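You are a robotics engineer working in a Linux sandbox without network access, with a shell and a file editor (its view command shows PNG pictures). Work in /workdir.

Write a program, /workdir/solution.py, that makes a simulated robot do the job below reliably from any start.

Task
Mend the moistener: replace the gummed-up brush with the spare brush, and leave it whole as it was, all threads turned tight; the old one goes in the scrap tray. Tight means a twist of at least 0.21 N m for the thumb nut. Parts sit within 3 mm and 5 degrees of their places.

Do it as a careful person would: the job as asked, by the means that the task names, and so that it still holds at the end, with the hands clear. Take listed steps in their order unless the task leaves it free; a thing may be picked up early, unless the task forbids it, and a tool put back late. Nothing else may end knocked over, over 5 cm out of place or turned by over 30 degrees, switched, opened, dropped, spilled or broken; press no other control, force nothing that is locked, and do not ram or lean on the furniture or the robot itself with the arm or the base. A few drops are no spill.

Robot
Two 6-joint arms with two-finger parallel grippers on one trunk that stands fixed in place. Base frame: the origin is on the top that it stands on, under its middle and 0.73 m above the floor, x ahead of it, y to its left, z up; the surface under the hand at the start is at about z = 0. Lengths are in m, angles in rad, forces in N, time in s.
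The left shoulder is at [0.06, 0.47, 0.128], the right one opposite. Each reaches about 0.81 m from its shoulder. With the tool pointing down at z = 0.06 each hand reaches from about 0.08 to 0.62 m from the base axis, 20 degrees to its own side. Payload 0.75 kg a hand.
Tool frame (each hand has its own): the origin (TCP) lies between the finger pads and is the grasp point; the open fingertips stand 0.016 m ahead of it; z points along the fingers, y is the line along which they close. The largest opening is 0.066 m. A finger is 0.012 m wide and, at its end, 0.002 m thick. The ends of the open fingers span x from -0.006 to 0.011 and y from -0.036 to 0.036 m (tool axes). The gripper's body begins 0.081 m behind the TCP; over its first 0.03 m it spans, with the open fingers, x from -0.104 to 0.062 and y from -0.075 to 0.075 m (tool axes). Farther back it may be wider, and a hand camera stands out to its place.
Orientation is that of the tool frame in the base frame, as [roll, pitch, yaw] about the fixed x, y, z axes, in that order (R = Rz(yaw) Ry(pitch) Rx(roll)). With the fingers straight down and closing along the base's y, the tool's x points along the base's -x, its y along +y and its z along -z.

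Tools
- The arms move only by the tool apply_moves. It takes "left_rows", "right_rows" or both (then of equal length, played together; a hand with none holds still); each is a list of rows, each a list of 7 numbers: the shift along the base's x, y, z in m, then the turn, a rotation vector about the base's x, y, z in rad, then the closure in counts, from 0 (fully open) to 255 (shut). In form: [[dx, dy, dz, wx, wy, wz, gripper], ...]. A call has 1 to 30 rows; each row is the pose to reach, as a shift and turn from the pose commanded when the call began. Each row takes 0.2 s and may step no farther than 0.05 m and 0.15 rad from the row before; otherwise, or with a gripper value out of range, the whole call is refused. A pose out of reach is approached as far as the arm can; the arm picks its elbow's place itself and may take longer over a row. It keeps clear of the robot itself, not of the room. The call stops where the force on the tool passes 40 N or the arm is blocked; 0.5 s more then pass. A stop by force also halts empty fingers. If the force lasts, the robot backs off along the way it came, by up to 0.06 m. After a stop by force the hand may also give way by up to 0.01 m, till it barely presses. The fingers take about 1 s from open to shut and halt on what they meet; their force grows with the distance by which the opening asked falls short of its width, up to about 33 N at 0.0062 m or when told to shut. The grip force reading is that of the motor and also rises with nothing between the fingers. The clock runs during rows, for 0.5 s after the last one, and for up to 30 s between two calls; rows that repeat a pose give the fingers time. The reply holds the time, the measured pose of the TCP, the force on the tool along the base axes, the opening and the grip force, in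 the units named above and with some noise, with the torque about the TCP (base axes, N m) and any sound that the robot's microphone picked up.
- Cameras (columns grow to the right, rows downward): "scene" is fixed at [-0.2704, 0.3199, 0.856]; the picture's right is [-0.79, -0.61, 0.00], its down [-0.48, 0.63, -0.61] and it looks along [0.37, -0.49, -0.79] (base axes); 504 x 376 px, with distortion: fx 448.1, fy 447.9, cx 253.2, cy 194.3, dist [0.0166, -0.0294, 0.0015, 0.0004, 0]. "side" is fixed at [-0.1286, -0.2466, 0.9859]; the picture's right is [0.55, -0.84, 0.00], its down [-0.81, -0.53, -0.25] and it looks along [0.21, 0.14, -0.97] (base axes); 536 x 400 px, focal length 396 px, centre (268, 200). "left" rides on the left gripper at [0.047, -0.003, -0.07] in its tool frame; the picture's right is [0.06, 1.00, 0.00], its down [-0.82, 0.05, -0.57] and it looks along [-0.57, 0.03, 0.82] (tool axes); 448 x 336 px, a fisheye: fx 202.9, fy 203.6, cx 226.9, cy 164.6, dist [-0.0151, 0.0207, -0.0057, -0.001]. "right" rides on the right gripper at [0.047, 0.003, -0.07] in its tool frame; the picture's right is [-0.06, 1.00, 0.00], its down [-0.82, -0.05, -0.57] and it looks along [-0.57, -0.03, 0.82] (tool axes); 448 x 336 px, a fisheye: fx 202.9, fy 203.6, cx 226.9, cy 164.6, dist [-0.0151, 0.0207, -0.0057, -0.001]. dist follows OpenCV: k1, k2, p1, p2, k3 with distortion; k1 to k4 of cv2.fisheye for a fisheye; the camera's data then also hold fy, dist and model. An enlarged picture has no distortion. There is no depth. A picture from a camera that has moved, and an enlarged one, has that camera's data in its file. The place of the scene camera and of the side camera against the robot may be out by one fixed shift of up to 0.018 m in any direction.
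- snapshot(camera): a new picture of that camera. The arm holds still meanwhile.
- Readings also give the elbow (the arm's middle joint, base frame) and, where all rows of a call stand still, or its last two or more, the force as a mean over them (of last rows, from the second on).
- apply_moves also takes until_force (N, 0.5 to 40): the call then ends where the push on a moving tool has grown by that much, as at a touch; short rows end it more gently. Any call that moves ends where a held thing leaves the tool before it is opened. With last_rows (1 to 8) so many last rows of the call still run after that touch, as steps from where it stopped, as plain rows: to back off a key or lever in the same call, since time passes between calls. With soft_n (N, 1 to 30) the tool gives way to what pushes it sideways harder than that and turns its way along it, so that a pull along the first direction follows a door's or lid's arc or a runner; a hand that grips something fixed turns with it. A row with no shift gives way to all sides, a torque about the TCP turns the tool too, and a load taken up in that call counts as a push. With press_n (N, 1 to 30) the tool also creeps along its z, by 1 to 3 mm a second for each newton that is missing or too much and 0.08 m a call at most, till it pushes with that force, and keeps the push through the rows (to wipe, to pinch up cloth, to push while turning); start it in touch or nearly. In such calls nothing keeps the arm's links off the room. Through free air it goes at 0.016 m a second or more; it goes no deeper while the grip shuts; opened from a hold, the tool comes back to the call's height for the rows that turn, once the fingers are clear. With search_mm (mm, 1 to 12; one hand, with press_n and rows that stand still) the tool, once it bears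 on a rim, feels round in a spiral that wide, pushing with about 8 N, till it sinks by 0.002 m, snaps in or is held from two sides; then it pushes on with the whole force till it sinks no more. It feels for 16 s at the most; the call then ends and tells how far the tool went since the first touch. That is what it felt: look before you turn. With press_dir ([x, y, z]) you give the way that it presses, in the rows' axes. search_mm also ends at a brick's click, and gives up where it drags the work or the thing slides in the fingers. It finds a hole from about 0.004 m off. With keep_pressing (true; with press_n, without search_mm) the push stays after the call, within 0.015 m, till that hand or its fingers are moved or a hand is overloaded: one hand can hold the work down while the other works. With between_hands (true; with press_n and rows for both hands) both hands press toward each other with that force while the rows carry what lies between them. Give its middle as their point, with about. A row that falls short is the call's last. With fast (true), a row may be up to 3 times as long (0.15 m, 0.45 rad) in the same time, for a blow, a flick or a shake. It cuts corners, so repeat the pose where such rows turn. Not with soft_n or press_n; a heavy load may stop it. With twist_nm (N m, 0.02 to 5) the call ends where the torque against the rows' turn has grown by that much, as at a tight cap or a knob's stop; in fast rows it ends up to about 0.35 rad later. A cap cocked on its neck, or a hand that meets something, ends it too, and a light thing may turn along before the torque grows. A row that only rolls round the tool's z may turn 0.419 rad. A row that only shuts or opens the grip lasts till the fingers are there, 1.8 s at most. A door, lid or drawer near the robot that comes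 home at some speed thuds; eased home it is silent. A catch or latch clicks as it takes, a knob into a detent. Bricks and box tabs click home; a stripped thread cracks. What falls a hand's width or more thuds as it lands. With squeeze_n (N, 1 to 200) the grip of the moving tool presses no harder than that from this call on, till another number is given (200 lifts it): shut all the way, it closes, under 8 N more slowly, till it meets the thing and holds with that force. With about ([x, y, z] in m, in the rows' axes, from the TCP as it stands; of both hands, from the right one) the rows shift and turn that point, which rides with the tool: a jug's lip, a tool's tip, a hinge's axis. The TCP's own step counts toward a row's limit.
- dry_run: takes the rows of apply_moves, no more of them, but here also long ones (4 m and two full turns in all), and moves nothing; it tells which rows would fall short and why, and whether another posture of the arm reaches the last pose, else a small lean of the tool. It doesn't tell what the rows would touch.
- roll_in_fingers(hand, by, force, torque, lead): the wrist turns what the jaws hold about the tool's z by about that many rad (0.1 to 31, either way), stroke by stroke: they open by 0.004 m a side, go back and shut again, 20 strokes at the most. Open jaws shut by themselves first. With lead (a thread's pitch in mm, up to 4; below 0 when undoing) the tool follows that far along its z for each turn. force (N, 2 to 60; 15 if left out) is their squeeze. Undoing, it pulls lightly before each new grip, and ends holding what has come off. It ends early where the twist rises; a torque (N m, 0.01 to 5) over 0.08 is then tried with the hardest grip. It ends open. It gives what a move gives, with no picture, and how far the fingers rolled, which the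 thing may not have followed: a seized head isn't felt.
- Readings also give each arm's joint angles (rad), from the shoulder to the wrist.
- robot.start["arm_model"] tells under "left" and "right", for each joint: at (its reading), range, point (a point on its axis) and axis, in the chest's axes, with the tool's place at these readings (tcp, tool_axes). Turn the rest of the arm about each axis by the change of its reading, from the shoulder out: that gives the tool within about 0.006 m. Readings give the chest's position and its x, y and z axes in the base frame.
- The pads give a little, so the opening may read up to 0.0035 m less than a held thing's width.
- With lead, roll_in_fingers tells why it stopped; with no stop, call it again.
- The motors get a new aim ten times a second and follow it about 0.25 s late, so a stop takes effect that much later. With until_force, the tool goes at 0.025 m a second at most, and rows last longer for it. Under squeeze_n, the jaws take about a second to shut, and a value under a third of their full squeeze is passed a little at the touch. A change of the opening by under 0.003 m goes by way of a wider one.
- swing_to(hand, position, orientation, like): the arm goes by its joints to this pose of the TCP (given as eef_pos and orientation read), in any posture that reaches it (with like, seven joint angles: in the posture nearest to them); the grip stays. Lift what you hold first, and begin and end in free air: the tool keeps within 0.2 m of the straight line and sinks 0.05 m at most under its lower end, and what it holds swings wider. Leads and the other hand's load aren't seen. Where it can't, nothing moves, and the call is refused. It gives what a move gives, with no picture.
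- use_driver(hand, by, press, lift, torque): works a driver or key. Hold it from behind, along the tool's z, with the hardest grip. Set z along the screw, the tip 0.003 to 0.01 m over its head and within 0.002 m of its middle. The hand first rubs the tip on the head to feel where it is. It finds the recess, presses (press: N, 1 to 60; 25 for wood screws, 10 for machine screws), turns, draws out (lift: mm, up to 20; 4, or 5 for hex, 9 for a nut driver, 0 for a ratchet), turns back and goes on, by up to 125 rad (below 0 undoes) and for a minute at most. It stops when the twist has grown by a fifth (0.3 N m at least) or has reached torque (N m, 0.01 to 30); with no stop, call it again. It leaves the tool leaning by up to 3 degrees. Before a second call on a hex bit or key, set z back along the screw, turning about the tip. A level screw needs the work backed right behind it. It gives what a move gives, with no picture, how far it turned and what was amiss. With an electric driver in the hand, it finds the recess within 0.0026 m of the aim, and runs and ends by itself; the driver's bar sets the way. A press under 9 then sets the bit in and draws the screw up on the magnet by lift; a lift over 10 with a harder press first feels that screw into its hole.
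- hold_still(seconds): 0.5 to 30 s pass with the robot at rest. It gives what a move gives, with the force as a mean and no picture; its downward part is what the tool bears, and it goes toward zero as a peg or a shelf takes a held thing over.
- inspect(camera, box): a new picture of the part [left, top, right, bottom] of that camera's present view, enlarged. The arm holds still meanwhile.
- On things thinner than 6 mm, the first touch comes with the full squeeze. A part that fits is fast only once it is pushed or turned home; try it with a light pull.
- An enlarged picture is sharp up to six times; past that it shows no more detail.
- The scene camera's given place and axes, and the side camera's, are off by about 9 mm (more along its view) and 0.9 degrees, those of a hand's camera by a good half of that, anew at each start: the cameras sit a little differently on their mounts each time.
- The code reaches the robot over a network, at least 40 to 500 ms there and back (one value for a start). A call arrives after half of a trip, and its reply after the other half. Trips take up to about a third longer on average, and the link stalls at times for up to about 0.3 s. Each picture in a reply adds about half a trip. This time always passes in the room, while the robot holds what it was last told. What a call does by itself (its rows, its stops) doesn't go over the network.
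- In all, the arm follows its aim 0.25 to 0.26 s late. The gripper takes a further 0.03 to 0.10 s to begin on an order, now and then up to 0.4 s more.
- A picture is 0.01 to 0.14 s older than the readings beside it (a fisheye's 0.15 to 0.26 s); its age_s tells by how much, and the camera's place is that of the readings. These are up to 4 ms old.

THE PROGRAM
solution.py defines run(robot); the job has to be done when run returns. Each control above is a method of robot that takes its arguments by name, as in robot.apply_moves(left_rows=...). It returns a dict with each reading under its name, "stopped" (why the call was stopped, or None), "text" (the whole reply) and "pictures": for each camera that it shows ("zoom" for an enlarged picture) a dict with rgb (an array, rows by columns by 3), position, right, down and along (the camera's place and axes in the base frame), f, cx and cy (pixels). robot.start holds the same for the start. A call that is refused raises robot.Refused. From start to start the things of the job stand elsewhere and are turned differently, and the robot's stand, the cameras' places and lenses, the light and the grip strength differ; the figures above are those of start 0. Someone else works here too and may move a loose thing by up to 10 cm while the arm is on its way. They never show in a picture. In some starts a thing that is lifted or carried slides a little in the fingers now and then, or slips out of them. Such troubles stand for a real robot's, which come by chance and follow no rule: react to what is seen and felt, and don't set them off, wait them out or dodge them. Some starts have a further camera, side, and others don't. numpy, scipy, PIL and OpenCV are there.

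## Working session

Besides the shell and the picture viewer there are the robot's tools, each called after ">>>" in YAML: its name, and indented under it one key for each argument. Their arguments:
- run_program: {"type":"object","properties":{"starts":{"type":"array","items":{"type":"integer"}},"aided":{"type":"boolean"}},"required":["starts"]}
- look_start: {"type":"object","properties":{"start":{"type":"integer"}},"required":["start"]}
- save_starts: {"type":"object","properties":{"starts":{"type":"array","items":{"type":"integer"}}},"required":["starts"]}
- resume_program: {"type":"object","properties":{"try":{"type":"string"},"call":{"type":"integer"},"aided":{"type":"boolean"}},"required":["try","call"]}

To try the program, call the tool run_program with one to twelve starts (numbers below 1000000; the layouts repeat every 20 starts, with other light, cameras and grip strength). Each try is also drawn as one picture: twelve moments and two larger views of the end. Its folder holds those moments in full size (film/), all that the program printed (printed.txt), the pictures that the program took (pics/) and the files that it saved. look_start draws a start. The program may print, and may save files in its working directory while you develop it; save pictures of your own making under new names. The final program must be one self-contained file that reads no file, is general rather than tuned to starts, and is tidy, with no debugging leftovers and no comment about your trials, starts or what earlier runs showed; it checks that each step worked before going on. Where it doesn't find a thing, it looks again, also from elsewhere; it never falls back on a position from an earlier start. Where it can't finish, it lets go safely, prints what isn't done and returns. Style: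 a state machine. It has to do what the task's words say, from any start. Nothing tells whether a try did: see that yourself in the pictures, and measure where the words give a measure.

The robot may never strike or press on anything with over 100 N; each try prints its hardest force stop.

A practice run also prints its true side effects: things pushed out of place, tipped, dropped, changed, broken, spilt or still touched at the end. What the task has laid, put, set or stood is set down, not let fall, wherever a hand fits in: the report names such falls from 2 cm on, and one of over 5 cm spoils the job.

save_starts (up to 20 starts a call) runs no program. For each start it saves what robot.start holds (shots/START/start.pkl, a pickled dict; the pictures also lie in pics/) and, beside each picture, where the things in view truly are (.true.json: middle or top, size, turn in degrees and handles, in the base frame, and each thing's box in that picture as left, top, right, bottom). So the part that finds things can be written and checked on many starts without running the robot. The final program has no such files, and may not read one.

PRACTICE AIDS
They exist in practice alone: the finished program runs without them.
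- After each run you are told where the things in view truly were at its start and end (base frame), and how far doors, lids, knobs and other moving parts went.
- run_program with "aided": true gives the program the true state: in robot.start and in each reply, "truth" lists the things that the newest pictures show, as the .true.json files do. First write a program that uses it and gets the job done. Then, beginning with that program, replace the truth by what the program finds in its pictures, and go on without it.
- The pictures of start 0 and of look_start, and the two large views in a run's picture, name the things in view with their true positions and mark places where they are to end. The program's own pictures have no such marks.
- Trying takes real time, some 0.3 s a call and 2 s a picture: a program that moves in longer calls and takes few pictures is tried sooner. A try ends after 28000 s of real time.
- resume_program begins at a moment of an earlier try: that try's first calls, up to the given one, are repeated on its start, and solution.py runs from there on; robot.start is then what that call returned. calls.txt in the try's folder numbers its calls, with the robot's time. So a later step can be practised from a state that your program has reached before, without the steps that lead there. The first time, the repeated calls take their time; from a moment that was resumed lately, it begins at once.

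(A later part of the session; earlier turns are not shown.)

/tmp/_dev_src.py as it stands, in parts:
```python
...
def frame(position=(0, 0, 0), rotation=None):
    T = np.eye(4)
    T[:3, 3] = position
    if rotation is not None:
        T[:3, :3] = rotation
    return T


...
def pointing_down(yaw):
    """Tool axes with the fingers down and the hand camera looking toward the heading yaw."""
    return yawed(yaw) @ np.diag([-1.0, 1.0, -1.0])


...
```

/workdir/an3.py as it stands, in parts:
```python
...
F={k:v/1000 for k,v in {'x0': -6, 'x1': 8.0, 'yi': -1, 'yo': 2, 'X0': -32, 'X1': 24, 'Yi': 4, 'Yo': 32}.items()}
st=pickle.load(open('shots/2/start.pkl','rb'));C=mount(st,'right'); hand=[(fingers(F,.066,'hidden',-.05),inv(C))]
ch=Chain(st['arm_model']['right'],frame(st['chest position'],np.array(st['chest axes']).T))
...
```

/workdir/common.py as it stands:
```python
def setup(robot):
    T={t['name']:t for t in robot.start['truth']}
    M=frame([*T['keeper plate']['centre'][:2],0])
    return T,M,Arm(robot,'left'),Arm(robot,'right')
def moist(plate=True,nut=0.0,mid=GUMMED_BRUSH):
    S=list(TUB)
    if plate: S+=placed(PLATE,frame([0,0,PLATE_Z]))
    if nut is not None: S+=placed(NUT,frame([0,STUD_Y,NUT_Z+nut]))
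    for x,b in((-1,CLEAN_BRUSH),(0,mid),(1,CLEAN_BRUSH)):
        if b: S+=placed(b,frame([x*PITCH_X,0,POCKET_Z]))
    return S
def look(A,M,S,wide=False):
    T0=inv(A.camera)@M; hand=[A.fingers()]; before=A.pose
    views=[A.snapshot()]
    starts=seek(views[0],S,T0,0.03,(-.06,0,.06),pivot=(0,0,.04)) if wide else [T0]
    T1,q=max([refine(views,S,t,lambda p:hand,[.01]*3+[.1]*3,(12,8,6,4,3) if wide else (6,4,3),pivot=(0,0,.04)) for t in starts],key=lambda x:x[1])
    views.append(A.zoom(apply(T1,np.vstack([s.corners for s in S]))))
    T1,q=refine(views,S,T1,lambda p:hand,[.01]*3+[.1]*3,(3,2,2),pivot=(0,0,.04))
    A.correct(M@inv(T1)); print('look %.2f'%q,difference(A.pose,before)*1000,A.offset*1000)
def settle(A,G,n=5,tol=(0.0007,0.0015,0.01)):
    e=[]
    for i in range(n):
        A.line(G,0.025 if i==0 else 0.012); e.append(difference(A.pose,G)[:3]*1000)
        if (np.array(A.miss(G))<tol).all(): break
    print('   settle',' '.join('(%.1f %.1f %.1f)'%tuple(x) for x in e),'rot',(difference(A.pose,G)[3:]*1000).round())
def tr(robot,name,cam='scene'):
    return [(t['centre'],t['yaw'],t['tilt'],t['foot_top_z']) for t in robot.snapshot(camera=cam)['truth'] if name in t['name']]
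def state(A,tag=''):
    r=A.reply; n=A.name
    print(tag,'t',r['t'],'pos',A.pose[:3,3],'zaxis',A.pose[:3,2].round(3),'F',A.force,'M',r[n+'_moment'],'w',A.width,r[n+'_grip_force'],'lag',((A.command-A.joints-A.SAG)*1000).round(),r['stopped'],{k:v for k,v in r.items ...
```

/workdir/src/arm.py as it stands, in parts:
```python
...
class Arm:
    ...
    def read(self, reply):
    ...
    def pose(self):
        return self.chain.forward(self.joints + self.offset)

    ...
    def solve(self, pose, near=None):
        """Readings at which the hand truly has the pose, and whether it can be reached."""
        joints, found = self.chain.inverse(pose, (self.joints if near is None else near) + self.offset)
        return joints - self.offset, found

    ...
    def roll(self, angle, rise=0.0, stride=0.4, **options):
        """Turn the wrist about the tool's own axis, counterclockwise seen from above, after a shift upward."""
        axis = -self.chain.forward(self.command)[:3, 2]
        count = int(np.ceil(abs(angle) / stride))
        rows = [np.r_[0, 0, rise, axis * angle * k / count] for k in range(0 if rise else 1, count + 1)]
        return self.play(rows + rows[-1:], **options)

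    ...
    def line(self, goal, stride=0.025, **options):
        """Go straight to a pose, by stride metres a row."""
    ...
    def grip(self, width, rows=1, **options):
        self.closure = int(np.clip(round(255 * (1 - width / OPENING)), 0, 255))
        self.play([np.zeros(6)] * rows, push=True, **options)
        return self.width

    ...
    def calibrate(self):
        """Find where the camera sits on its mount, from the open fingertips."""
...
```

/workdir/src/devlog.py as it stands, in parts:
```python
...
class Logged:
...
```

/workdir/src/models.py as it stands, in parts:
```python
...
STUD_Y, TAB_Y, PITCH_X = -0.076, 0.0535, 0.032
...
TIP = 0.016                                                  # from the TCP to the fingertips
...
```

```bash
cd /workdir && cat src/fit.py src/models.py
```

```text
# ---------------------------------------------------------------- fitting solid models to edges

# Usual colour of each material, and how far its brightness may stray from it (in log units).
MATERIALS = {
    'bench': ((140, 140, 137), 0.25), 'blue': ((22, 36, 76), 0.3), 'steel': ((150, 150, 150), 1.0),
    'ferrule': ((105, 105, 103), 0.6), 'yellow': ((170, 130, 15), 0.4), 'red': ((165, 42, 34), 0.3),
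    'brass': ((85, 68, 16), 0.4), 'cream': ((160, 145, 108), 0.5), 'gum': ((58, 34, 20), 0.4),
    'black': ((28, 29, 31), 0.3), 'white': ((165, 163, 155), 0.5), 'hidden': ((0, 0, 0), 0.0)}
MATERIAL = {name: index for index, name in enumerate(MATERIALS)}
TONES = np.log(np.array([colour for colour, _ in MATERIALS.values()], float) + 16.0)
STRAY = np.array([stray for _, stray in MATERIALS.values()])


class Solid:
    """A convex solid between two outlines with equally many corners; trust weighs its edges."""

    def __init__(self, lower, upper, material, trust=1.0):
        count = len(lower)
        self.corners = np.vstack([lower, upper])
        self.material, self.trust = MATERIAL[material], trust
        ring, after = np.arange(count), (np.arange(count) + 1) % count
        self.edges = np.vstack([np.c_[ring, after], np.c_[ring, after] + count, np.c_[ring, ring + count]])
        faces = [ring, ring + count] + [[a, b, b + count, a + count] for a, b in zip(ring, after)]
        planes = []
        for face in faces:
            points = self.corners[face]
            middle = points.mean(0)
            normal = unit(np.cross(points - middle, np.roll(points, -1, 0) - middle).sum(0))
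            normal *= np.sign(normal @ (middle - self.corners.mean(0)))
            planes.append(np.r_[normal, (self.corners @ normal).max()])
        self.planes = np.array(planes)
        self.middle = self.corners.mean(0)
        self.radius = np.linalg.norm(self.corners - self.middle, axis=1).max()

    def depth(self, origin, rays):
        """Distance along each ray to the solid; inf where the ray misses it."""
        result = np.full(len(rays), np.inf)
        offset = self.middle - origin
        near = np.flatnonzero(offset @ offset - (rays @ offset) ** 2 < self.radius ** 2)
        if len(near):
            rate = rays[near] @ self.planes[:, :3].T
            rate[np.abs(rate) < 1e-12] = 1e-12
            reach = (self.planes[:, 3] - self.planes[:, :3] @ origin) / rate
            enter = np.where(rate < 0, reach, -np.inf).max(1)
            leave = np.where(rate > 0, reach, np.inf).min(1)
            result[near] = np.where((enter < leave) & (enter > 0), enter, np.inf)
        return result


def prism(outline, bottom, top, material, trust=1.0, at=(0, 0)):
    outline = np.asarray(outline, float) + at
    level = np.ones((len(outline), 1))
    return Solid(np.hstack([outline, level * bottom]), np.hstack([outline, level * top]), material, trust)


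def oblong(half_x, half_y, radius=0.0):
    if not radius:
        return np.array([[half_x, half_y], [-half_x, half_y], [-half_x, -half_y], [half_x, -half_y]])
    arcs = []
    for quarter, centre in enumerate(oblong(half_x - radius, half_y - radius)):
        angles = (quarter + np.linspace(0, 1, 4)) * np.pi / 2
        arcs.append(centre + radius * np.c_[np.cos(angles), np.sin(angles)])
    return np.vstack(arcs)


def disc(radius, corners=16):
    angles = np.arange(corners) * 2 * np.pi / corners
    return radius * np.c_[np.cos(angles), np.sin(angles)]


def cast(scene, rays):
    """Depth, material and trust of what each ray meets first; scene lists (solids, pose in the camera)."""
    depth, material, trust = np.full(len(rays), np.inf), np.zeros(len(rays), int), np.ones(len(rays))
    for solids, pose in scene:
        origin, local = inv(pose)[:3, 3], rays @ pose[:3, :3]
        for solid in solids:
            reach = solid.depth(origin, local)
            nearer = reach < depth
            depth[nearer], material[nearer], trust[nearer] = reach[nearer], solid.material, solid.trust
    return depth, material, trust


class Outline:
    """The points of a body's edges that a view should show, with the colour step expected at each."""

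    def __init__(self, view, solids, pose, others=(), spacing=5.0):
        self.view = view
        first = np.vstack([s.corners[s.edges[:, 0]] for s in solids])
        second = np.vstack([s.corners[s.edges[:, 1]] for s in solids])
        trust = np.concatenate([np.full(len(s.edges), s.trust) for s in solids])
        ends = [np.clip(view.project(apply(pose, p)), -300, 800) for p in (first, second)]
        length = np.linalg.norm(ends[0] - ends[1], axis=1)
        counts = np.where((trust > 0) & (length > 1.5), np.clip(length / spacing, 1, 80), 0).astype(int)
        edge = np.repeat(np.arange(len(counts)), counts)
        share = (np.arange(len(edge)) - np.repeat(np.cumsum(counts) - counts, counts) + 0.5) / counts[edge]
        self.edge, self.share, self.weight = edge, share, trust[edge]
        self.along = unit(second - first)[edge]
        self.points = first[edge] + (second - first)[edge] * share[:, None]
        self.step = np.zeros((len(edge), 3))
        self.stray = np.zeros(len(edge))
        seen = apply(pose, self.points)
        self.keep(view.shows(view.project(seen), 3) & (seen[:, 2] > 0.01))
        if not len(self.points):
            return
        pixels, normals = self.place(pose)
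        scene = [(solids, pose)] + list(others)
        seen = apply(pose, self.points)
        distance = np.linalg.norm(seen, axis=1)
        rays = np.vstack([unit(seen), view.rays(pixels + 0.7 * normals), view.rays(pixels - 0.7 * normals)])
        depth, material, _ = (a.reshape(3, -1) for a in cast(scene, rays))
        self.step = TONES[material[1]] - TONES[material[2]]
        self.stray = np.hypot(STRAY[material[1]], STRAY[material[2]])
        self.keep((depth[0] > distance - 0.0006) & (material[1] != material[2])
                  & (material[1:] != MATERIAL['hidden']).all(0))

    def keep(self, which):
        for name in ('edge', 'share', 'weight', 'along', 'points', 'step', 'stray'):
            setattr(self, name, getattr(self, name)[which])

    def place(self, pose):
        pixels = self.view.project(apply(pose, self.points))
        tangent = unit(self.view.project(apply(pose, self.points + 1e-4 * self.along)) - pixels)
        return pixels, np.c_[-tangent[:, 1], tangent[:, 0]]

    def likeness(self, steps):
        """How well colour steps, shaped (points, places, 3), match the expected ones: 0 to 1."""
        light, want_light = steps.mean(-1), self.step.mean(-1)[:, None]
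        want_hue = self.step - want_light
        hue_size = np.linalg.norm(want_hue, axis=1)[:, None]
        hue = np.einsum('npc,nc->np', steps, unit(want_hue))
        sure = np.clip(np.abs(want_light) / (1.3 * self.stray[:, None] + 1e-6), 0, 1)
        light = sure * light * np.sign(want_light) + (1 - sure) * np.abs(light)
        hue_share = np.clip(hue_size / 0.7, 0, 1)
        strength = np.maximum((1 - 0.6 * hue_share) * light + 1.3 * hue_share * hue, 0)
        return strength / (strength + 0.25)

    def profiles(self, pose, reach, pitch=0.5):
        pixels, normals = self.place(pose)
        half = int(round(reach / pitch)) + 3
        offsets = np.arange(-half, half + 1) * pitch
        spots = pixels[:, None] + offsets[None, :, None] * normals[:, None]
        sideways = np.c_[normals[:, 1], -normals[:, 0]][:, None]
        colours = sum(self.view.sample(self.view.log, spots + k * sideways) for k in (-1.2, 0, 1.2)) / 3
        steps = (colours[:, 4:-2] + colours[:, 5:-1] + colours[:, 6:]
                 - colours[:, 2:-4] - colours[:, 1:-5] - colours[:, :-6]) / 3
        return pixels, normals, offsets[3:-3], self.likeness(steps)

    def match(self, pose, reach):
        """Best edge within reach of each point: its pixel, the normal there and its strength."""
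        pixels, normals, offsets, likeness = self.profiles(pose, reach + 0.5)
        before, here, after = likeness[:, :-2], likeness[:, 1:-1], likeness[:, 2:]
        merit = np.where((here >= before) & (here > after), here, 0) * np.exp(-0.5 * (offsets[1:-1] / reach) ** 2)
        best = merit.argmax(1)
        rows = np.arange(len(best))
        a, b, c = before[rows, best], here[rows, best], after[rows, best]
        shift = offsets[best + 1] + 0.5 * np.clip(0.5 * (a - c) / np.minimum(a - 2 * b + c, -1e-9), -0.5, 0.5)
        return pixels + shift[:, None] * normals, normals, np.where(merit[rows, best] > 0, b, 0)

    def agreement(self, pose):
        """Share of the outline that has a fitting edge right on it."""
        if len(self.points) < 8:
            return 0.0
        found, normals, strength = self.match(pose, 2.5)
        miss = ((found - self.place(pose)[0]) * normals).sum(1)
        return float(np.average(np.clip(strength / 0.35, 0, 1) * np.exp(-0.5 * (miss / 1.0) ** 2), weights=self.weight))


def nudged(pose, step, pivot):
    """The pose after a shift and a turn about pivot, all given in the body's own axes."""
    turn = rot(step[3:])
    return pose @ frame(step[:3] + pivot - turn @ pivot, turn)


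def refine(views, solids, start, others, doubt, reaches=(6, 4, 2.5, 2), prior=None, pivot=(0, 0, 0)):
    """Pose of a body, in a camera that took all the views, that lays its outline on the pictures' edges.

    others(pose) lists what else is in sight; doubt is the spread of the prior along the body's axes.
    Returns the pose and the share of the outline that agrees with the pictures."""
    pivot, doubt = np.asarray(pivot, float), np.asarray(doubt, float)
    prior = start if prior is None else prior
    offset = inv(prior) @ start
    step = np.r_[apply(offset, pivot) - pivot, rotvec(offset)]
    pose = start
    for reach in reaches:
        outlines = [Outline(view, solids, pose, others(pose)) for view in views]
        outlines = [outline for outline in outlines if len(outline.points) >= 8]
        if not outlines:
            return pose, 0.0
        for _ in range(2):
            matches = [outline.match(pose, reach) for outline in outlines]
            base = np.concatenate([o.weight * np.clip(m[2] / 0.5, 0, 1) ** 2 for o, m in zip(outlines, matches)])

            def misses(trial):
                place = nudged(prior, trial, pivot)
                return np.concatenate([((o.view.project(apply(place, o.points)) - m[0]) * m[1]).sum(1)
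                                       for o, m in zip(outlines, matches)])
            now = misses(step)
            J = np.array([(misses(step + 1e-5 * e) - now) / 1e-5 for e in np.eye(6)]).T
            change = np.zeros(6)
            for scale in (0.6, 0.4, 0.3, 0.25):
                weight = 0.5 * base / (1 + ((now + J @ change) / (scale * reach)) ** 2) ** 2
                change = -np.linalg.solve((J.T * weight) @ J + np.diag(doubt ** -2),
                                          (J.T * weight) @ now + step / doubt ** 2)
            step = step + change
            pose = nudged(prior, step, pivot)
    return pose, float(np.average([o.agreement(pose) for o in outlines], weights=[o.weight.sum() for o in outlines]))


def seek(view, solids, start, span, turns, count=3, pivot=(0, 0, 0)):
    """The likeliest poses of a body that may be shifted by span across the view and turned about its z."""
    pivot = np.asarray(pivot, float)
    centre = apply(start, pivot)
    distance = np.linalg.norm(centre)
    across = unit(np.cross(centre, [0.0, 1.0, 0.0]))
    upward = unit(np.cross(centre, across))
    scale = np.linalg.norm(view.project(centre + 1e-3 * across) - view.project(centre)) / 1e-3
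    pitch = max(2.5 / scale, span / 16)
    gap = 0.8 * pitch * scale
    line = np.arange(-span, span + pitch / 2, pitch)
    swings = [rot((a * across + b * upward) / distance) for a in line for b in line]
    soft = cv2.GaussianBlur(view.log, (0, 0), gap / 2.5)
    found = []
    for turn in turns:
        pose = nudged(start, np.array([0, 0, 0, 0, 0, turn]), pivot)
        outline = Outline(view, solids, pose, [], spacing=max(4.0, 2 * gap))
        if len(outline.points) < 8:
            continue
        outline.keep(np.arange(len(outline.points)) % (1 + len(outline.points) // 250) == 0)
        normals = outline.place(pose)[1][:, None]
        pixels = view.project(np.einsum('kij,nj->nki', np.array(swings), apply(pose, outline.points)))
        steps = view.sample(soft, pixels + gap * normals) - view.sample(soft, pixels - gap * normals)
        score = outline.weight @ (outline.likeness(steps) * view.shows(pixels)) / outline.weight.sum()
        grid = score.reshape(len(line), len(line))
        for index in np.flatnonzero(grid == ndimage.maximum_filter(grid, 5)):
            found.append((score[index], frame(rotation=swings[index]) @ pose))
    found.sort(key=lambda item: -item[0])
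    return [pose for _, pose in found[:count]]

# ---------------------------------------------------------------- the parts (m); y runs from the nut to the tab

STUD_Y, TAB_Y, PITCH_X = -0.076, 0.0535, 0.032
PLATE_Z, NUT_Z, POCKET_Z, STAND_Z = 0.038, 0.042, 0.008, 0.006
TIP = 0.016                                                  # from the TCP to the fingertips
OPENING = 0.066

TUB = [prism(oblong(0.0553, 0.0917), 0.0, 0.034, 'blue'),
       prism(oblong(0.051, 0.046), 0.0, 0.0375, 'hidden', 0.0)]
PLATE = [prism(oblong(0.05, 0.092, 0.0075), 0.0, 0.004, 'steel'),
         prism(oblong(0.0233, 0.0047), 0.004, 0.0353, 'yellow', at=(0, TAB_Y))]
NUT = [prism(disc(0.0082), 0.0, 0.0127, 'brass', 0.5), prism(disc(0.0137, 24), 0.0127, 0.0245, 'red')]
STAND = [prism(oblong(0.026, 0.05, 0.0037), 0.0, 0.02, 'black')]


def brush(bristles):
    return [prism(oblong(0.008, 0.036), 0.0, 0.03, 'black'),
            prism(oblong(0.0064, 0.0308), 0.03, 0.0493, 'ferrule'),
            prism(oblong(0.0049, 0.0298), 0.0493, 0.0687, bristles, 0.3)]


CLEAN_BRUSH, GUMMED_BRUSH = brush('cream'), brush('gum')


def placed(solids, pose):
    """Copies of solids, moved to a pose."""
    copies = []
    for solid in solids:
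        lower, upper = np.split(apply(pose, solid.corners), 2)
        copies.append(Solid(lower, upper, list(MATERIALS)[solid.material], solid.trust))
    return copies


def finger_pair(width, sections, material):
    """Both fingers, lofted through sections of (z, least x, most x, inner y, outer y)."""
    solids = []
    for side in (1, -1):
        rings = [np.array([[x, side * (width / 2 + y), z] for x, y in ((x0, y0), (x1, y0), (x1, y1), (x0, y1))])
                 for z, x0, x1, y0, y1 in sections]
        solids += [Solid(a, b, material) for a, b in zip(rings, rings[1:])]
    return solids


def fingertips(width):
    return finger_pair(width, [(TIP, -0.0042, 0.006, -0.0003, 0.0006), (-0.025, -0.019, 0.0148, 0.0039, 0.0175)], 'black')


def finger_mask(width):
    """The fingers, a little too large, as things that hide what lies behind them."""
    return finger_pair(width, [(TIP + 0.001, -0.005, 0.007, -0.001, 0.0015), (-0.025, -0.02, 0.016, 0.003, 0.02),
                               (-0.03, -0.022, 0.019, 0.003, 0.05), (-0.081, -0.045, 0.022, 0.006, 0.075)], 'hidden')
```

```bash
cd /workdir && cat src/arm.py src/devlog.py mk.sh common.py exp5.py dev.py
```

```text
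# ---------------------------------------------------------------- one arm

class Arm:
    """An arm that is steered by where its hand truly is: the readings plus joint offsets learnt from its camera."""
    SAG = np.array([0.0, -0.014, -0.011, 0.0, -0.001, 0.0])        # command minus reading, friction aside
    PLAY = np.array([0.002, 0.019, 0.006, 0.002, 0.002, 0.002])    # how far a moving joint trails its command
    STICK = np.array([0.005, 0.030, 0.016, 0.007, 0.010, 0.008])   # the most that a resting joint does

    def __init__(self, robot, name):
        start = robot.start
        self.robot, self.name = robot, name
        self.chain = Chain(start['arm_model'][name], frame(start['chest position'], np.array(start['chest axes']).T))
        self.joints = self.chain.at.copy()
        self.offset = np.zeros(6)
        self.trail = np.zeros(6)
        self.command = self.joints + self.SAG
        self.closure = 0
        self.read(start)
        self.lens = View(start['pictures'][name])
        self.mount = inv(self.chain.forward(self.joints)) @ self.lens.pose

    def read(self, reply):
        name = self.name
        turn = Rotation.from_euler('xyz', reply[name + '_orientation']).as_matrix()
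        guess = np.array(reply[name + '_joint angles'])[Chain.JOINTS]
        joints, found = self.chain.inverse(frame(reply[name + '_eef_pos'], turn), guess)
        self.joints = joints if found and np.abs(joints - guess).max() < 0.02 else guess
        self.width = reply[name + '_gripper_width']
        self.force = np.array(reply.get(name + '_mean force', reply[name + '_force']))
        self.reply = reply

    @property
    def pose(self):
        return self.chain.forward(self.joints + self.offset)

    @property
    def camera(self):
        return self.pose @ self.mount

    def correct(self, camera):
        """Learn the joint offsets from the camera's true pose."""
        pose = camera @ inv(self.mount)
        for _ in range(4):
            now, J = self.chain.forward(self.joints + self.offset, True)
            J, error = J * np.array([1, 1, 1, 0.1, 0.1, 0.1])[:, None], difference(pose, now) * [1, 1, 1, 0.1, 0.1, 0.1]
            self.offset = self.offset + np.linalg.solve(J.T @ J + 2e-5 * np.eye(6), J.T @ error)

    def solve(self, pose, near=None):
        """Readings at which the hand truly has the pose, and whether it can be reached."""
        joints, found = self.chain.inverse(pose, (self.joints if near is None else near) + self.offset)
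        return joints - self.offset, found

    def play(self, rows, push=False, **options):
        """Send rows and keep track of the commanded pose. With push, a joint that lags is taken to press on something."""
        reply = self.robot.apply_moves(**{self.name + '_rows': [[*map(float, row), self.closure] for row in rows]}, **options)
        joints, command = self.joints, self.command
        for row in rows:
            command = self.chain.inverse(moved(self.chain.forward(self.command), np.asarray(row)), command)[0]
        self.read(reply)
        self.trail = self.trail + (command - self.command) - (self.joints - joints)
        self.command = command
        if reply['stopped'] or not push:
            self.trail = np.clip(self.trail, -self.PLAY, self.PLAY)
            self.command = self.joints + self.SAG + np.clip(command - self.joints - self.SAG, -self.STICK, self.STICK)
        return reply

    def follow(self, poses, **options):
        """Play one row for each pose, leading each joint by what its friction will take."""
        origin = self.chain.forward(self.command)
        rows, joints, trail = [], self.joints, self.trail
        for pose in poses:
            goal = self.solve(pose, joints)[0]
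            trail = np.clip(trail + (goal - joints) * self.PLAY / 0.002, -self.PLAY, self.PLAY)
            joints = goal
            rows.append(difference(self.chain.forward(self.command + goal - self.joints + trail - self.trail), origin))
        return self.play(self.within_limits(rows), **options)

    def roll(self, angle, rise=0.0, stride=0.4, **options):
        """Turn the wrist about the tool's own axis, counterclockwise seen from above, after a shift upward."""
        axis = -self.chain.forward(self.command)[:3, 2]
        count = int(np.ceil(abs(angle) / stride))
        rows = [np.r_[0, 0, rise, axis * angle * k / count] for k in range(0 if rise else 1, count + 1)]
        return self.play(rows + rows[-1:], **options)

    @staticmethod
    def within_limits(rows):
        limited, last = [], np.zeros(6)
        for row in rows:
            step = row - last
            parts = int(np.ceil(max(np.linalg.norm(step[:3]) / 0.045, np.linalg.norm(step[3:]) / 0.14, 1e-9)))
            limited += [last + step * (k + 1) / parts for k in range(parts)]
            last = row
        return limited

    def line(self, goal, stride=0.025, **options):
        """Go straight to a pose, by stride metres a row."""
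        start = self.pose
        step = difference(goal, start)
        count = int(np.ceil(max(np.linalg.norm(step[:3]) / stride, np.linalg.norm(step[3:]) / 0.11, 1e-9)))
        poses = [moved(start, step * (k + 1) / count) for k in range(count)]
        for first in range(0, count, 25):
            reply = self.follow(poses[first:first + 25], **options)
            if reply['stopped']:
                break
        return reply

    def miss(self, goal, point=(0, 0, TIP)):
        """How far a point of the hand is from its goal, sideways and in height, and how far the hand is turned."""
        error = apply(goal, point) - apply(self.pose, point)
        return np.linalg.norm(error[:2]), abs(error[2]), np.linalg.norm(difference(goal, self.pose)[3:])

    def settle(self, goal, within=(0.0006, 0.0015, 0.01), point=(0, 0, TIP), tries=8):
        for _ in range(tries):
            if (np.array(self.miss(goal, point)) < within).all():
                return True
            self.line(goal, 0.012)
        return bool((np.array(self.miss(goal, point)) < within).all())

    def grip(self, width, rows=1, **options):
        self.closure = int(np.clip(round(255 * (1 - width / OPENING)), 0, 255))
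        self.play([np.zeros(6)] * rows, push=True, **options)
        return self.width

    def snapshot(self):
        return View(self.robot.snapshot(camera=self.name)['pictures'][self.name])

    def zoom(self, points, widest=0.8):
        """An enlarged picture round points given in the camera's axes."""
        points = np.asarray(points)
        flat = np.clip(points[:, :2] / np.maximum(points[:, 2:], 1e-3), -widest, widest)
        low, high = flat.min(0), flat.max(0)
        half = np.maximum((high - low) / 2, 0.1)
        corners = np.c_[[(low + high) / 2 - half, (low + high) / 2 + half], [1, 1]]
        pixels = np.clip(self.lens.project(corners), 0, [self.lens.width - 1, self.lens.height - 1])
        box = [int(round(value)) for value in pixels.ravel()]
        return View(self.robot.inspect(camera=self.name, box=box)['pictures']['zoom'])

    def fingers(self):
        return finger_mask(self.width), inv(self.mount)

    def calibrate(self):
        """Find where the camera sits on its mount, from the open fingertips."""
        tips = apply(inv(self.mount), [[x, y, TIP] for x in (-0.02, 0.02) for y in (-0.055, 0.055)])
        views = [self.snapshot(), self.zoom(tips)]
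        solids = fingertips(OPENING)
        fits = [refine(views[:1], solids, frame([0, 0, depth]) @ pose, lambda _: [], [0.005] * 3 + [0.004] * 3, (8, 5, 3), inv(self.mount))
                for pose in seek(views[0], solids, inv(self.mount), 0.012, [0.0], 1) for depth in (-0.007, 0.0, 0.007)]
        pose, agreement = refine(views, solids, max(fits, key=lambda fit: fit[1])[0], lambda _: [],
                                 [0.005] * 3 + [0.003] * 3, (4, 3, 2), inv(self.mount))
        self.mount = inv(pose)
        return agreement
import pickle, time
np.set_printoptions(precision=4, suppress=True, linewidth=220)
class Logged:
    def __init__(s, robot):
        s._r = robot; s.start = robot.start; s.Refused = robot.Refused; s.n = 0
        s._f = open('log.pkl', 'wb'); s.note('start', {}, robot.start)
    def note(s, name, k, r):
        r = dict(r)
        if s.n and r.get('pictures'):
            r['pictures'] = {c: {a: b for a, b in p.items() if a != 'rgb'} for c, p in r['pictures'].items()}
        pickle.dump((name, k, r), s._f); s._f.flush()
    def __getattr__(s, name):
        def call(**k):
            r = getattr(s._r, name)(**k); s.n += 1; s.note(name, k, r); return r
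        return call
#!/bin/bash
cd /workdir; cat src/geom.py src/vision.py src/fit.py src/models.py src/arm.py src/devlog.py "$@" > solution.py; python3 -m py_compile solution.py; date
def setup(robot):
    T={t['name']:t for t in robot.start['truth']}
    M=frame([*T['keeper plate']['centre'][:2],0])
    return T,M,Arm(robot,'left'),Arm(robot,'right')
def moist(plate=True,nut=0.0,mid=GUMMED_BRUSH):
    S=list(TUB)
    if plate: S+=placed(PLATE,frame([0,0,PLATE_Z]))
    if nut is not None: S+=placed(NUT,frame([0,STUD_Y,NUT_Z+nut]))
    for x,b in((-1,CLEAN_BRUSH),(0,mid),(1,CLEAN_BRUSH)):
        if b: S+=placed(b,frame([x*PITCH_X,0,POCKET_Z]))
    return S
def look(A,M,S,wide=False):
    T0=inv(A.camera)@M; hand=[A.fingers()]; before=A.pose
    views=[A.snapshot()]
    starts=seek(views[0],S,T0,0.03,(-.06,0,.06),pivot=(0,0,.04)) if wide else [T0]
    T1,q=max([refine(views,S,t,lambda p:hand,[.01]*3+[.1]*3,(12,8,6,4,3) if wide else (6,4,3),pivot=(0,0,.04)) for t in starts],key=lambda x:x[1])
    views.append(A.zoom(apply(T1,np.vstack([s.corners for s in S]))))
    T1,q=refine(views,S,T1,lambda p:hand,[.01]*3+[.1]*3,(3,2,2),pivot=(0,0,.04))
    A.correct(M@inv(T1)); print('look %.2f'%q,difference(A.pose,before)*1000,A.offset*1000)
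def settle(A,G,n=5,tol=(0.0007,0.0015,0.01)):
    e=[]
    for i in range(n):
        A.line(G,0.025 if i==0 else 0.012); e.append(difference(A.pose,G)[:3]*1000)
        if (np.array(A.miss(G))<tol).all(): break
    print('   settle',' '.join('(%.1f %.1f %.1f)'%tuple(x) for x in e),'rot',(difference(A.pose,G)[3:]*1000).round())
def tr(robot,name,cam='scene'):
    return [(t['centre'],t['yaw'],t['tilt'],t['foot_top_z']) for t in robot.snapshot(camera=cam)['truth'] if name in t['name']]
def state(A,tag=''):
    r=A.reply; n=A.name
    print(tag,'t',r['t'],'pos',A.pose[:3,3],'zaxis',A.pose[:3,2].round(3),'F',A.force,'M',r[n+'_moment'],'w',A.width,r[n+'_grip_force'],'lag',((A.command-A.joints-A.SAG)*1000).round(),r['stopped'],{k:v for k,v in r.items() if 'sound' in k or 'heard' in k})
def run(robot):
    robot=Logged(robot); T,M,L,R=setup(robot)
    L.line(frame([0.25,0.42,0.25],pointing_down(0)))
    at=lambda z,yaw=np.pi/2: M@frame([0,STUD_Y,z],pointing_down(yaw))
    R.line(at(0.17)); R.calibrate(); look(R,M,moist(),True)
    y0=0.6
    settle(R,at(0.10,y0)); look(R,M,moist()); R.grip(0.04)
    rise=0
    for k in range(26):
        settle(R,at(0.074+rise,y0),4,(0.001,0.0015,0.015))
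        R.grip(0.022); state(R,'grip'); z0=R.pose[2,3]
        try: R.roll(np.pi,0.005,push=True)
        except robot.Refused as e:
            print('refused',e); R.roll(np.pi,0.005,0.14,push=True)
        state(R,'rolled')
        R.play([np.r_[0,0,0.012,0,0,0]]*2,push=True); state(R,'pulled')
        t=tr(robot,'nut','right'); print(k,t)
        if R.pose[2,3]-z0>0.005: break
        rise=t[0][3][0]-0.042
        R.play([np.r_[0,0,-0.015,0,0,0]],push=True)
        R.grip(0.04)
        try: R.roll(-np.pi)
        except robot.Refused: R.roll(-np.pi,0,0.14)
    R.line(at(0.13,y0+np.pi)); print(tr(robot,'nut','right')); R.line(at(0.13)); look(R,M,moist(nut=None))
import json,pickle,glob,os,sys,time
from PIL import Image
def load_src(*names):
    code=''.join(open(f'/workdir/src/{n}.py').read() for n in names)
    open('/tmp/_dev_src.py','w').write(code)
    exec(compile(code,'/tmp/_dev_src.py','exec'),globals())
def pic(path):
    d=json.load(open(path[:-4]+'.json')); d['rgb']=np.array(Image.open(path).convert('RGB')); return d
def readlog(run):
    out=[]
    with open(run+'/log.pkl','rb') as f:
        while True:
            try: out.append(pickle.load(f))
            except EOFError: return out
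def save(img,path='/workdir/pics/m.png'):
    Image.fromarray(img).save(path)
def tile(ims,cols):
    h=max(i.shape[0] for i in ims); w=max(i.shape[1] for i in ims); rows=(len(ims)+cols-1)//cols
    W=np.zeros((h*rows,w*cols,3),np.uint8)
    for k,i in enumerate(ims): W[k//cols*h:k//cols*h+i.shape[0],k%cols*w:k%cols*w+i.shape[1]]=i
    return W
def grid(rgb,S=2,step=20,gamma=0.7):
    im=cv2.resize((255*(rgb/255.)**gamma).astype(np.uint8),None,fx=S,fy=S,interpolation=cv2.INTER_CUBIC)
    for x in range(0,rgb.shape[1],step):
        cv2.putText(im,str(x),(int((x+.5)*S)+2,10),0,0.35,(0,255,0))
        for y in range(0,rgb.shape[0],step): cv2.circle(im,(int((x+.5)*S),int((y+.5)*S)),1,(0,255,0),-1)
    for y in range(0,rgb.shape[0],step): cv2.putText(im,str(y),(0,int((y+.5)*S)),0,0.35,(0,255,0))
    return im
import numpy as np, cv2
np.set_printoptions(precision=4,suppress=True,linewidth=200)
```

View /workdir/start0/pics/000_scene.png

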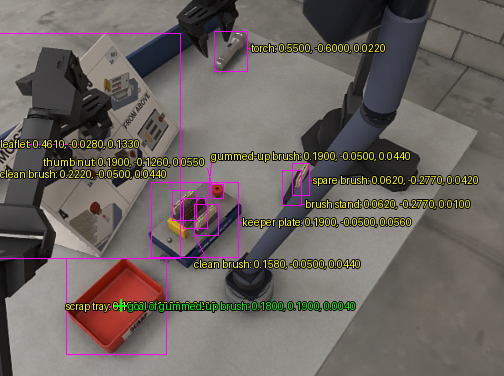

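```bash
cd /workdir && ls runs runs/008_start2 runs/008_start2/pics | head -80; cat runs/008_start2/printed.txt | head -70; cat runs/008_start2/calls.txt | head -30; cat shots/2/pics/*scene.true.json | head -100
```

```text
runs:
002_start9
003_start2
004_start2
005_start2
006_start1
006_start13
006_start19
007_start2
008_start2

runs/008_start2:
calls.txt
film
film.png
log.pkl
pics
printed.txt
solution.py

runs/008_start2/pics:
000_left.json
000_left.png
000_right.json
000_right.png
000_scene.json
000_scene.png
000_side.json
000_side.png
004_right.json
004_right.png
005_zoom.json
005_zoom.png
006_right.json
006_right.png
007_zoom.json
007_zoom.png
012_right.json
012_right.png
013_zoom.json
013_zoom.png
024_right.json
024_right.png
034_right.json
034_right.png
045_right.json
045_right.png
058_right.json
058_right.png
068_right.json
068_right.png
078_right.json
078_right.png
090_right.json
090_right.png
101_right.json
101_right.png
111_right.json
111_right.png
113_right.json
113_right.png
116_right.json
116_right.png
117_zoom.json
117_zoom.png
look 0.80 [   1.7815    5.5699   -4.7663  -29.5855 -100.2313   23.6363] [  43.7132   16.7264   -7.0271 -104.2769  -16.1022   24.057 ]
   settle (-1.2 -0.1 -5.8) (0.6 -1.1 -5.6) (0.7 -0.1 0.3) rot [ 2. -0. -5.]
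look 0.79 [ -2.7281   1.8578   1.09   -12.7244 -16.5798  -1.3144] [  58.807    22.3363  -19.8405 -124.8863   -3.0342   45.0652]
   settle (-1.9 -0.1 2.9) (0.0 -0.5 -1.8) (1.0 0.5 -0.2) (1.3 0.3 0.4) rot [-1. -1. -3.]
grip t 19.2 pos [ 0.2399 -0.0247  0.0747] zaxis [ 0.001  0.006 -1.   ] F [ 6.92 16.22 -0.41] M [-0.51, -0.11, 0.04] w 0.0266 25.8 lag [  1. -21.   5.  -3.   3.   2.] None {}
rolled t 21.8 pos [ 0.2346 -0.0283  0.0756] zaxis [-0.011 -0.015 -1.   ] F [ 1.6  9.9 -0.8] M [-0.56, 0.19, -0.02] w 0.0266 25.2 lag [ -5. -22.  -7.  -7.  -7.   1.] None {}
pulled t 22.9 pos [ 0.2347 -0.0283  0.0778] zaxis [-0.014 -0.018 -1.   ] F [ -7.5  -9.2 -24.2] M [0.34, 0.03, -0.03] w 0.0266 25.6 lag [ -5. -32. -25.  -9.  16.   6.] None {}
0 [([0.24, -0.026, 0.055], 90.0, 0, [0.043, 0.068])]
   settle (-0.1 -0.5 1.3) rot [ 3. -3. -0.]
grip t 30.0 pos [ 0.2389 -0.0251  0.0749] zaxis [-0.002  0.003 -1.   ] F [-5.01 -7.87  0.87] M [0.45, -0.1, -0.03] w 0.0264 29.1 lag [-1. 15. -4. -0.  4.  6.] None {}
rolled t 32.6 pos [ 0.2355 -0.0274  0.0754] zaxis [-0.015 -0.017 -1.   ] F [-6.5 -7.9  0.4] M [-0.05, -0.21, -0.1] w 0.0263 28.6 lag [ -3.   5.  -5.  -6. -11.   0.] None {}
pulled t 33.7 pos [ 0.2357 -0.0274  0.0756] zaxis [-0.018 -0.026 -1.   ] F [ -7.8 -11.  -15.4] M [0.39, -0.09, -0.05] w 0.0263 28.3 lag [ -4. -12. -17.  -6.   9.   7.] None {}
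1 [([0.24, -0.026, 0.056], -90.0, 0, [0.044, 0.069])]
   settle (0.2 -0.7 -3.5) (-0.1 -0.8 0.1) rot [-2.  1. -3.]
grip t 41.6 pos [ 0.2385 -0.0256  0.0772] zaxis [-0.001 -0.    -1.   ] F [ 1.13  3.74 -3.57] M [-0.02, 0.2, -0.02] w 0.0265 25.7 lag [  0. -22.  -2.  -1.  -1.  -0.] None {}
rolled t 44.2 pos [ 0.2358 -0.0276  0.0781] zaxis [-0.011 -0.012 -1.   ] F [-2. -3. -5.] M [0.06, 0.12, -0.15] w 0.0265 25.5 lag [ -1. -26. -11.  -6.  -3.  -0.] None {}
pulled t 45.3 pos [ 0.2356 -0.0278  0.0816] zaxis [-0.013 -0.019 -1.   ] F [ -6.6  -9.1 -24.5] M [0.31, 0.02, -0.01] w 0.0265 25.9 lag [ -2. -36. -24.  -6.  12.   4.] None {}
2 [([0.24, -0.026, 0.057], 90.0, 0, [0.044, 0.069])]
   settle (-0.1 1.9 1.7) (0.2 -0.3 -1.6) (0.5 -0.8 -1.5) (0.1 -0.3 -0.3) rot [-0.  1. -1.]
grip t 54.6 pos [ 0.2391 -0.0252  0.0759] zaxis [-0.004  0.002 -1.   ] F [ 0.34  1.61 -5.2 ] M [0.29, 0.09, -0.07] w 0.027 25.9 lag [  1. -25.   1.   1.  -1.  -2.] None {}
rolled t 57.3 pos [ 0.2356 -0.0277  0.0768] zaxis [-0.015 -0.013 -1.   ] F [ 1.7  9.7 -0.2] M [-0.41, 0.22, -0.02] w 0.0269 26.2 lag [ -2. -28.  -9.  -5.  -6.  -5.] None {}
pulled t 58.3 pos [ 0.2355 -0.0282  0.0793] zaxis [-0.016 -0.016 -1.   ] F [ -4.2  -5.7 -25.3] M [0.39, 0.16, -0.11] w 0.027 25.6 lag [ -2. -36. -29.  -6.  18.  -1.] None {}
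3 [([0.24, -0.026, 0.057], -90.0, 0, [0.045, 0.07])]
   settle (-0.4 -0.2 0.6) rot [ 1. -3. -1.]
grip t 65.2 pos [ 0.2384 -0.0255  0.0775] zaxis [-0.002  0.001 -1.   ] F [-4.61 -8.55  0.49] M [0.21, 0.09, -0.02] w 0.0268 25.9 lag [-2. 15. -7. -1.  3.  4.] None {}
rolled t 67.8 pos [ 0.2354 -0.0275  0.0779] zaxis [-0.016 -0.017 -1.   ] F [-5.6 -8.6  5. ] M [-0.06, 0.06, -0.12] w 0.0268 25.6 lag [-4.  6. -8. -7. -9. -1.] None {}
pulled t 68.8 pos [ 0.2355 -0.0276  0.0782] zaxis [-0.018 -0.024 -1.   ] F [ -8.7 -14.2 -17. ] M [0.44, 0.1, -0.12] w 0.0268 25.4 lag [ -4.  -9. -24.  -8.  14.   4.] None {}
4 [([0.24, -0.026, 0.058], 90.0, 0, [0.045, 0.07])]
   settle (0.0 0.6 -0.2) rot [-1.  4. -6.]
grip t 75.8 pos [ 0.2395 -0.0251  0.0766] zaxis [-0.002  0.    -1.   ] F [ 5.38 10.23 -0.98] M [-0.16, 0.07, -0.01] w 0.0266 28.4 lag [  2. -24.   6.   2.  -1.   3.] None {}
rolled t 78.5 pos [ 0.235  -0.0281  0.0775] zaxis [-0.015 -0.016 -1.   ] F [3.3 7.7 0.3] M [-0.67, 0.08, -0.01] w 0.0265 28.8 lag [ -2. -25.  -7.  -4.  -6.  -2.] None {}
pulled t 79.5 pos [ 0.235  -0.0282  0.0798] zaxis [-0.017 -0.021 -1.   ] F [ -7.5  -9.3 -25.8] M [0.26, 0.06, -0.03] w 0.0266 29.0 lag [ -2. -36. -22.  -5.  14.   6.] None {}
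5 [([0.24, -0.026, 0.059], -90.0, 0, [0.046, 0.071])]
   settle (-0.3 0.9 -0.4) (0.1 1.0 -1.6) (-0.0 0.5 -0.3) rot [-0. -1.  0.]
grip t 88.2 pos [ 0.2387 -0.0254  0.0779] zaxis [-0.002  0.003 -1.   ] F [ 4.6  12.48 -0.86] M [-0.47, 0.1, -0.01] w 0.0268 25.7 lag [ -3. -27.   9.  -4.   3.   1.] None {}
rolled t 90.9 pos [ 0.2356 -0.0276  0.0788] zaxis [-0.012 -0.008 -1.   ] F [ 4.9 15.8 -5.5] M [-0.35, 0.19, -0.09] w 0.0267 25.6 lag [ -5. -29.  -1. -10.   2.  -5.] None {}
pulled t 91.9 pos [ 0.2353 -0.0283  0.0816] zaxis [-0.014 -0.015 -1.   ] F [ -4.1   0.4 -24.5] M [0.41, -0.05, -0.01] w 0.0268 25.8 lag [ -6. -38. -20. -10.  21.   2.] None {}
6 [([0.24, -0.026, 0.059], 91.0, 0, [0.047, 0.072])]
   settle (-0.1 -1.9 2.0) (-0.0 -0.2 -1.0) rot [-4. -1.  1.]
grip t 99.6 pos [ 0.2395 -0.0249  0.0781] zaxis [ 0.003  0.001 -1.   ] F [-3.78 -8.16  1.47] M [-0.01, -0.08, -0.05] w 0.0266 28.4 lag [-0. 13. -4.  6. -0.  2.] None {}
rolled t 102.3 pos [ 0.2348 -0.0279  0.0786] zaxis [-0.018 -0.02  -1.   ] F [-0.5 -0.9 10.5] M [-0.51, 0.32, -0.04] w 0.0265 28.5 lag [ -3.   6.  -8.  -6. -17.  -2.] None {}
pulled t 103.3 pos [ 0.2349 -0.0279  0.0787] zaxis [-0.02  -0.026 -0.999] F [ -9.  -15.5 -16.7] M [0.42, 0.1, -0.09] w 0.0265 28.9 lag [ -2.  -8. -24.  -7.   8.   4.] None {}
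7 [([0.24, -0.026, 0.06], -90.0, 0, [0.047, 0.072])]
   settle (-0.9 -0.3 -1.3) rot [ 2.  2. -3.]
grip t 110.9 pos [ 0.2381 -0.026   0.0779] zaxis [ 0.     0.005 -1.   ] F [ 4.97 13.43 -0.19] M [-0.34, 0.01, 0.08] w 0.0266 25.4 lag [ -4. -18.  -4.  -0.   6.   3.] None {}
rolled t 113.5 pos [ 0.2366 -0.0271  0.079 ] zaxis [-0.009 -0.004 -1.   ] F [-4.4 -4.7 -8.2] M [0.24, 0.1, -0.18] w 0.0266 25.3 lag [ -4. -23.  -9.  -7.   5.  -8.] None {}
pulled t 114.6 pos [ 0.236  -0.0277  0.0838] zaxis [-0.013 -0.014 -1.   ] F [ -7.3  -8.1 -23.9] M [0.39, 0.03, -0.07] w 0.0267 25.5 lag [ -5. -32. -18.  -8.  13.   0.] None {}
8 [([0.24, -0.026, 0.06], 90.0, 0, [0.048, 0.073])]
[([0.24, -0.026, 0.06], 90.0, 0, [0.048, 0.073])]
look 0.80 [ 1.1934 -2.1179 -0.4078 12.6747 -9.1707 -8.9505] [  56.3806    6.9168    6.6157 -128.6208  -29.5201   51.6086]
1 2.6 s apply_moves
2 6.3 s apply_moves
3 6.5 s snapshot
4 6.7 s inspect
5 7.0 s snapshot
6 7.5 s inspect
7 10.4 s apply_moves
8 11.3 s apply_moves
9 12.1 s apply_moves
10 12.2 s snapshot
11 12.5 s inspect
12 13.9 s apply_moves
13 14.9 s apply_moves
14 15.9 s apply_moves
15 16.7 s apply_moves
16 17.5 s apply_moves
17 19.2 s apply_moves
18 21.8 s apply_moves
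19 22.9 s apply_moves
20 23.0 s snapshot
21 23.9 s apply_moves
22 24.9 s apply_moves
23 27.4 s apply_moves
24 28.2 s apply_moves
25 30.0 s apply_moves
26 32.6 s apply_moves
27 33.7 s apply_moves
28 33.8 s snapshot
29 34.7 s apply_moves
30 35.7 s apply_moves
{"time_s": 0.0, "things": [{"name": "clean brush", "centre": [0.208, 0.05, 0.044], "size": [0.072, 0.016, 0.072], "yaw": -90.0, "tilt": 0, "foot_top_z": [0.008, 0.08], "box": [228, 214, 255, 249]}, {"name": "spare brush", "centre": [0.358, -0.159, 0.042], "size": [0.072, 0.016, 0.072], "yaw": -76.0, "tilt": 0, "foot_top_z": [0.006, 0.078], "box": [240, 141, 260, 179]}, {"name": "clean brush", "centre": [0.272, 0.05, 0.044], "size": [0.072, 0.016, 0.072], "yaw": -90.0, "tilt": 0, "foot_top_z": [0.008, 0.08], "box": [201, 200, 229, 231]}, {"name": "keeper plate", "centre": [0.24, 0.05, 0.056], "size": [0.184, 0.1, 0.036], "yaw": -90.0, "tilt": 0, "foot_top_z": [0.038, 0.074], "box": [176, 198, 278, 271]}, {"name": "thumb nut", "centre": [0.24, -0.026, 0.055], "size": [0.028, 0.028, 0.025], "yaw": -90.0, "tilt": 0, "foot_top_z": [0.042, 0.067], "box": [247, 197, 261, 213]}, {"name": "gummed-up brush", "centre": [0.24, 0.05, 0.044], "size": [0.072, 0.016, 0.072], "yaw": -90.0, "tilt": 0, "foot_top_z": [0.008, 0.08], "box": [215, 207, 242, 241]}, {"name": "wet scrap", "top": [0.23, 0.29, 0.004], "size": [0.144, 0.114], "yaw": -90.0}, {"name": "brush stand", "centre": [0.358, -0.159, 0.01], "size": [0.1, 0.052, 0.02], "yaw": -76.0, "tilt": 0, "foot_top_z": [0.0, 0.02], "box": [230, 158, 269, 191]}, {"name": "scrap tray", "centre": [0.23, 0.29, 0.02], "size": [0.15, 0.12, 0.04], "yaw": -90.0, "tilt": 0, "foot_top_z": [0.0, 0.04], "box": [79, 271, 192, 378]}, {"name": "leaflet", "centre": [0.589, -0.022, 0.133], "size": [0.42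, 0.193, 0.265], "yaw": -80.0, "tilt": 0, "foot_top_z": [0.0, 0.265], "box": [17, 23, 219, 231]}]}
```

```bash
cd /workdir && python3 - <<'E'
import re
s=open('src/models.py').read()
s=s.replace("[(TIP, -0.0042, 0.006, -0.0003, 0.0006), (-0.025, -0.019, 0.0148, 0.0039, 0.0175)]","[(TIP, -0.0015, 0.0087, -0.0003, 0.0006), (-0.025, -0.0163, 0.0175, 0.0039, 0.0175)]")
s=s.replace("[(TIP + 0.001, -0.005, 0.007, -0.001, 0.0015), (-0.025, -0.02, 0.016, 0.003, 0.02),","[(TIP + 0.001, -0.0023, 0.0097, -0.001, 0.0015), (-0.025, -0.0173, 0.0187, 0.003, 0.02),")
s=s.replace("(-0.03, -0.022, 0.019, 0.003, 0.05), (-0.081, -0.045, 0.022, 0.006, 0.075)]","(-0.03, -0.0193, 0.0217, 0.003, 0.05), (-0.081, -0.0423, 0.0247, 0.006, 0.075)]")
open('src/models.py','w').write(s)
import pickle
st=pickle.load(open('shots/2/start.pkl','rb'))
print(st['arm_model']['right'])
E
cat > exp6.py <<'E'
def run(robot):
    robot=Logged(robot); T,M,L,R=setup(robot)
    L.line(frame([0.25,0.42,0.25],pointing_down(0)))
    at=lambda z,yaw=np.pi/2: M@frame([0,STUD_Y,z],pointing_down(yaw))
    R.line(at(0.17)); R.calibrate(); look(R,M,moist(),True)
    print(R.joints)
    q=R.solve(at(0.1))[0]; mid=np.pi/2+q[5]
    print('check',R.solve(at(0.1,mid))[0])
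    S=np.radians(270); y0=mid-S/2
    for y in (mid+S/2,mid,y0):
        settle(R,at(0.11,y),3); look(R,M,moist()); print(y,R.joints)
    R.grip(0.04)
    rise=0
    for k in range(14):
        settle(R,at(0.074+rise,y0),4,(0.001,0.0015,0.015))
        R.grip(0.020); state(R,'grip'); z0=R.pose[2,3]
        R.roll(S,push=True)
        state(R,'rolled')
        t=tr(robot,'nut','right'); print(k,t)
        rise=t[0][3][0]-0.042
        R.grip(0.04)
        print(k,'open',tr(robot,'nut','right'))
        R.roll(-S)
E
./mk.sh common.py exp6.py
```

```text
{'at': [0.92712, 0.41853, 0.0, 0.96464, 0.00384, 1.77168, 0.92398], 'range': [[-3.05433, 3.05433], [-1.81514, 1.22173], [0.0, 0.0], [0.03491, 3.10669], [-3.05433, 3.05433], [-1.8326, 2.19911], [-3.05433, 3.05433]], 'point': [[0.06, -0.47, -0.048], [0.06, -0.47, 0.0], [0.06, -0.47, 0.0], [0.1658, -0.329, 0.25], [0.2837, -0.1718, 0.2873], [0.3427, -0.0932, 0.3059], [0.3415, -0.0941, 0.2012]], 'axis': [[0.0, 0.0, 1.0], [-0.7999, 0.6002, 0.0], [0.0, 0.0, 0.0], [-0.7999, 0.6002, 0.0], [0.5896, 0.7858, 0.1865], [-0.8003, 0.5996, 0.0038], [-0.011, -0.0084, -0.9999]], 'slides': [False, False, False, False, False, False, False], 'tcp': [0.3406, -0.0949, 0.1062], 'tool_axes': [[-0.9999, -0.003, 0.0102], [-0.0031, 1.0, -0.0083], [-0.0102, -0.0084, -0.9999]]}
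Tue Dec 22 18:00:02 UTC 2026
```

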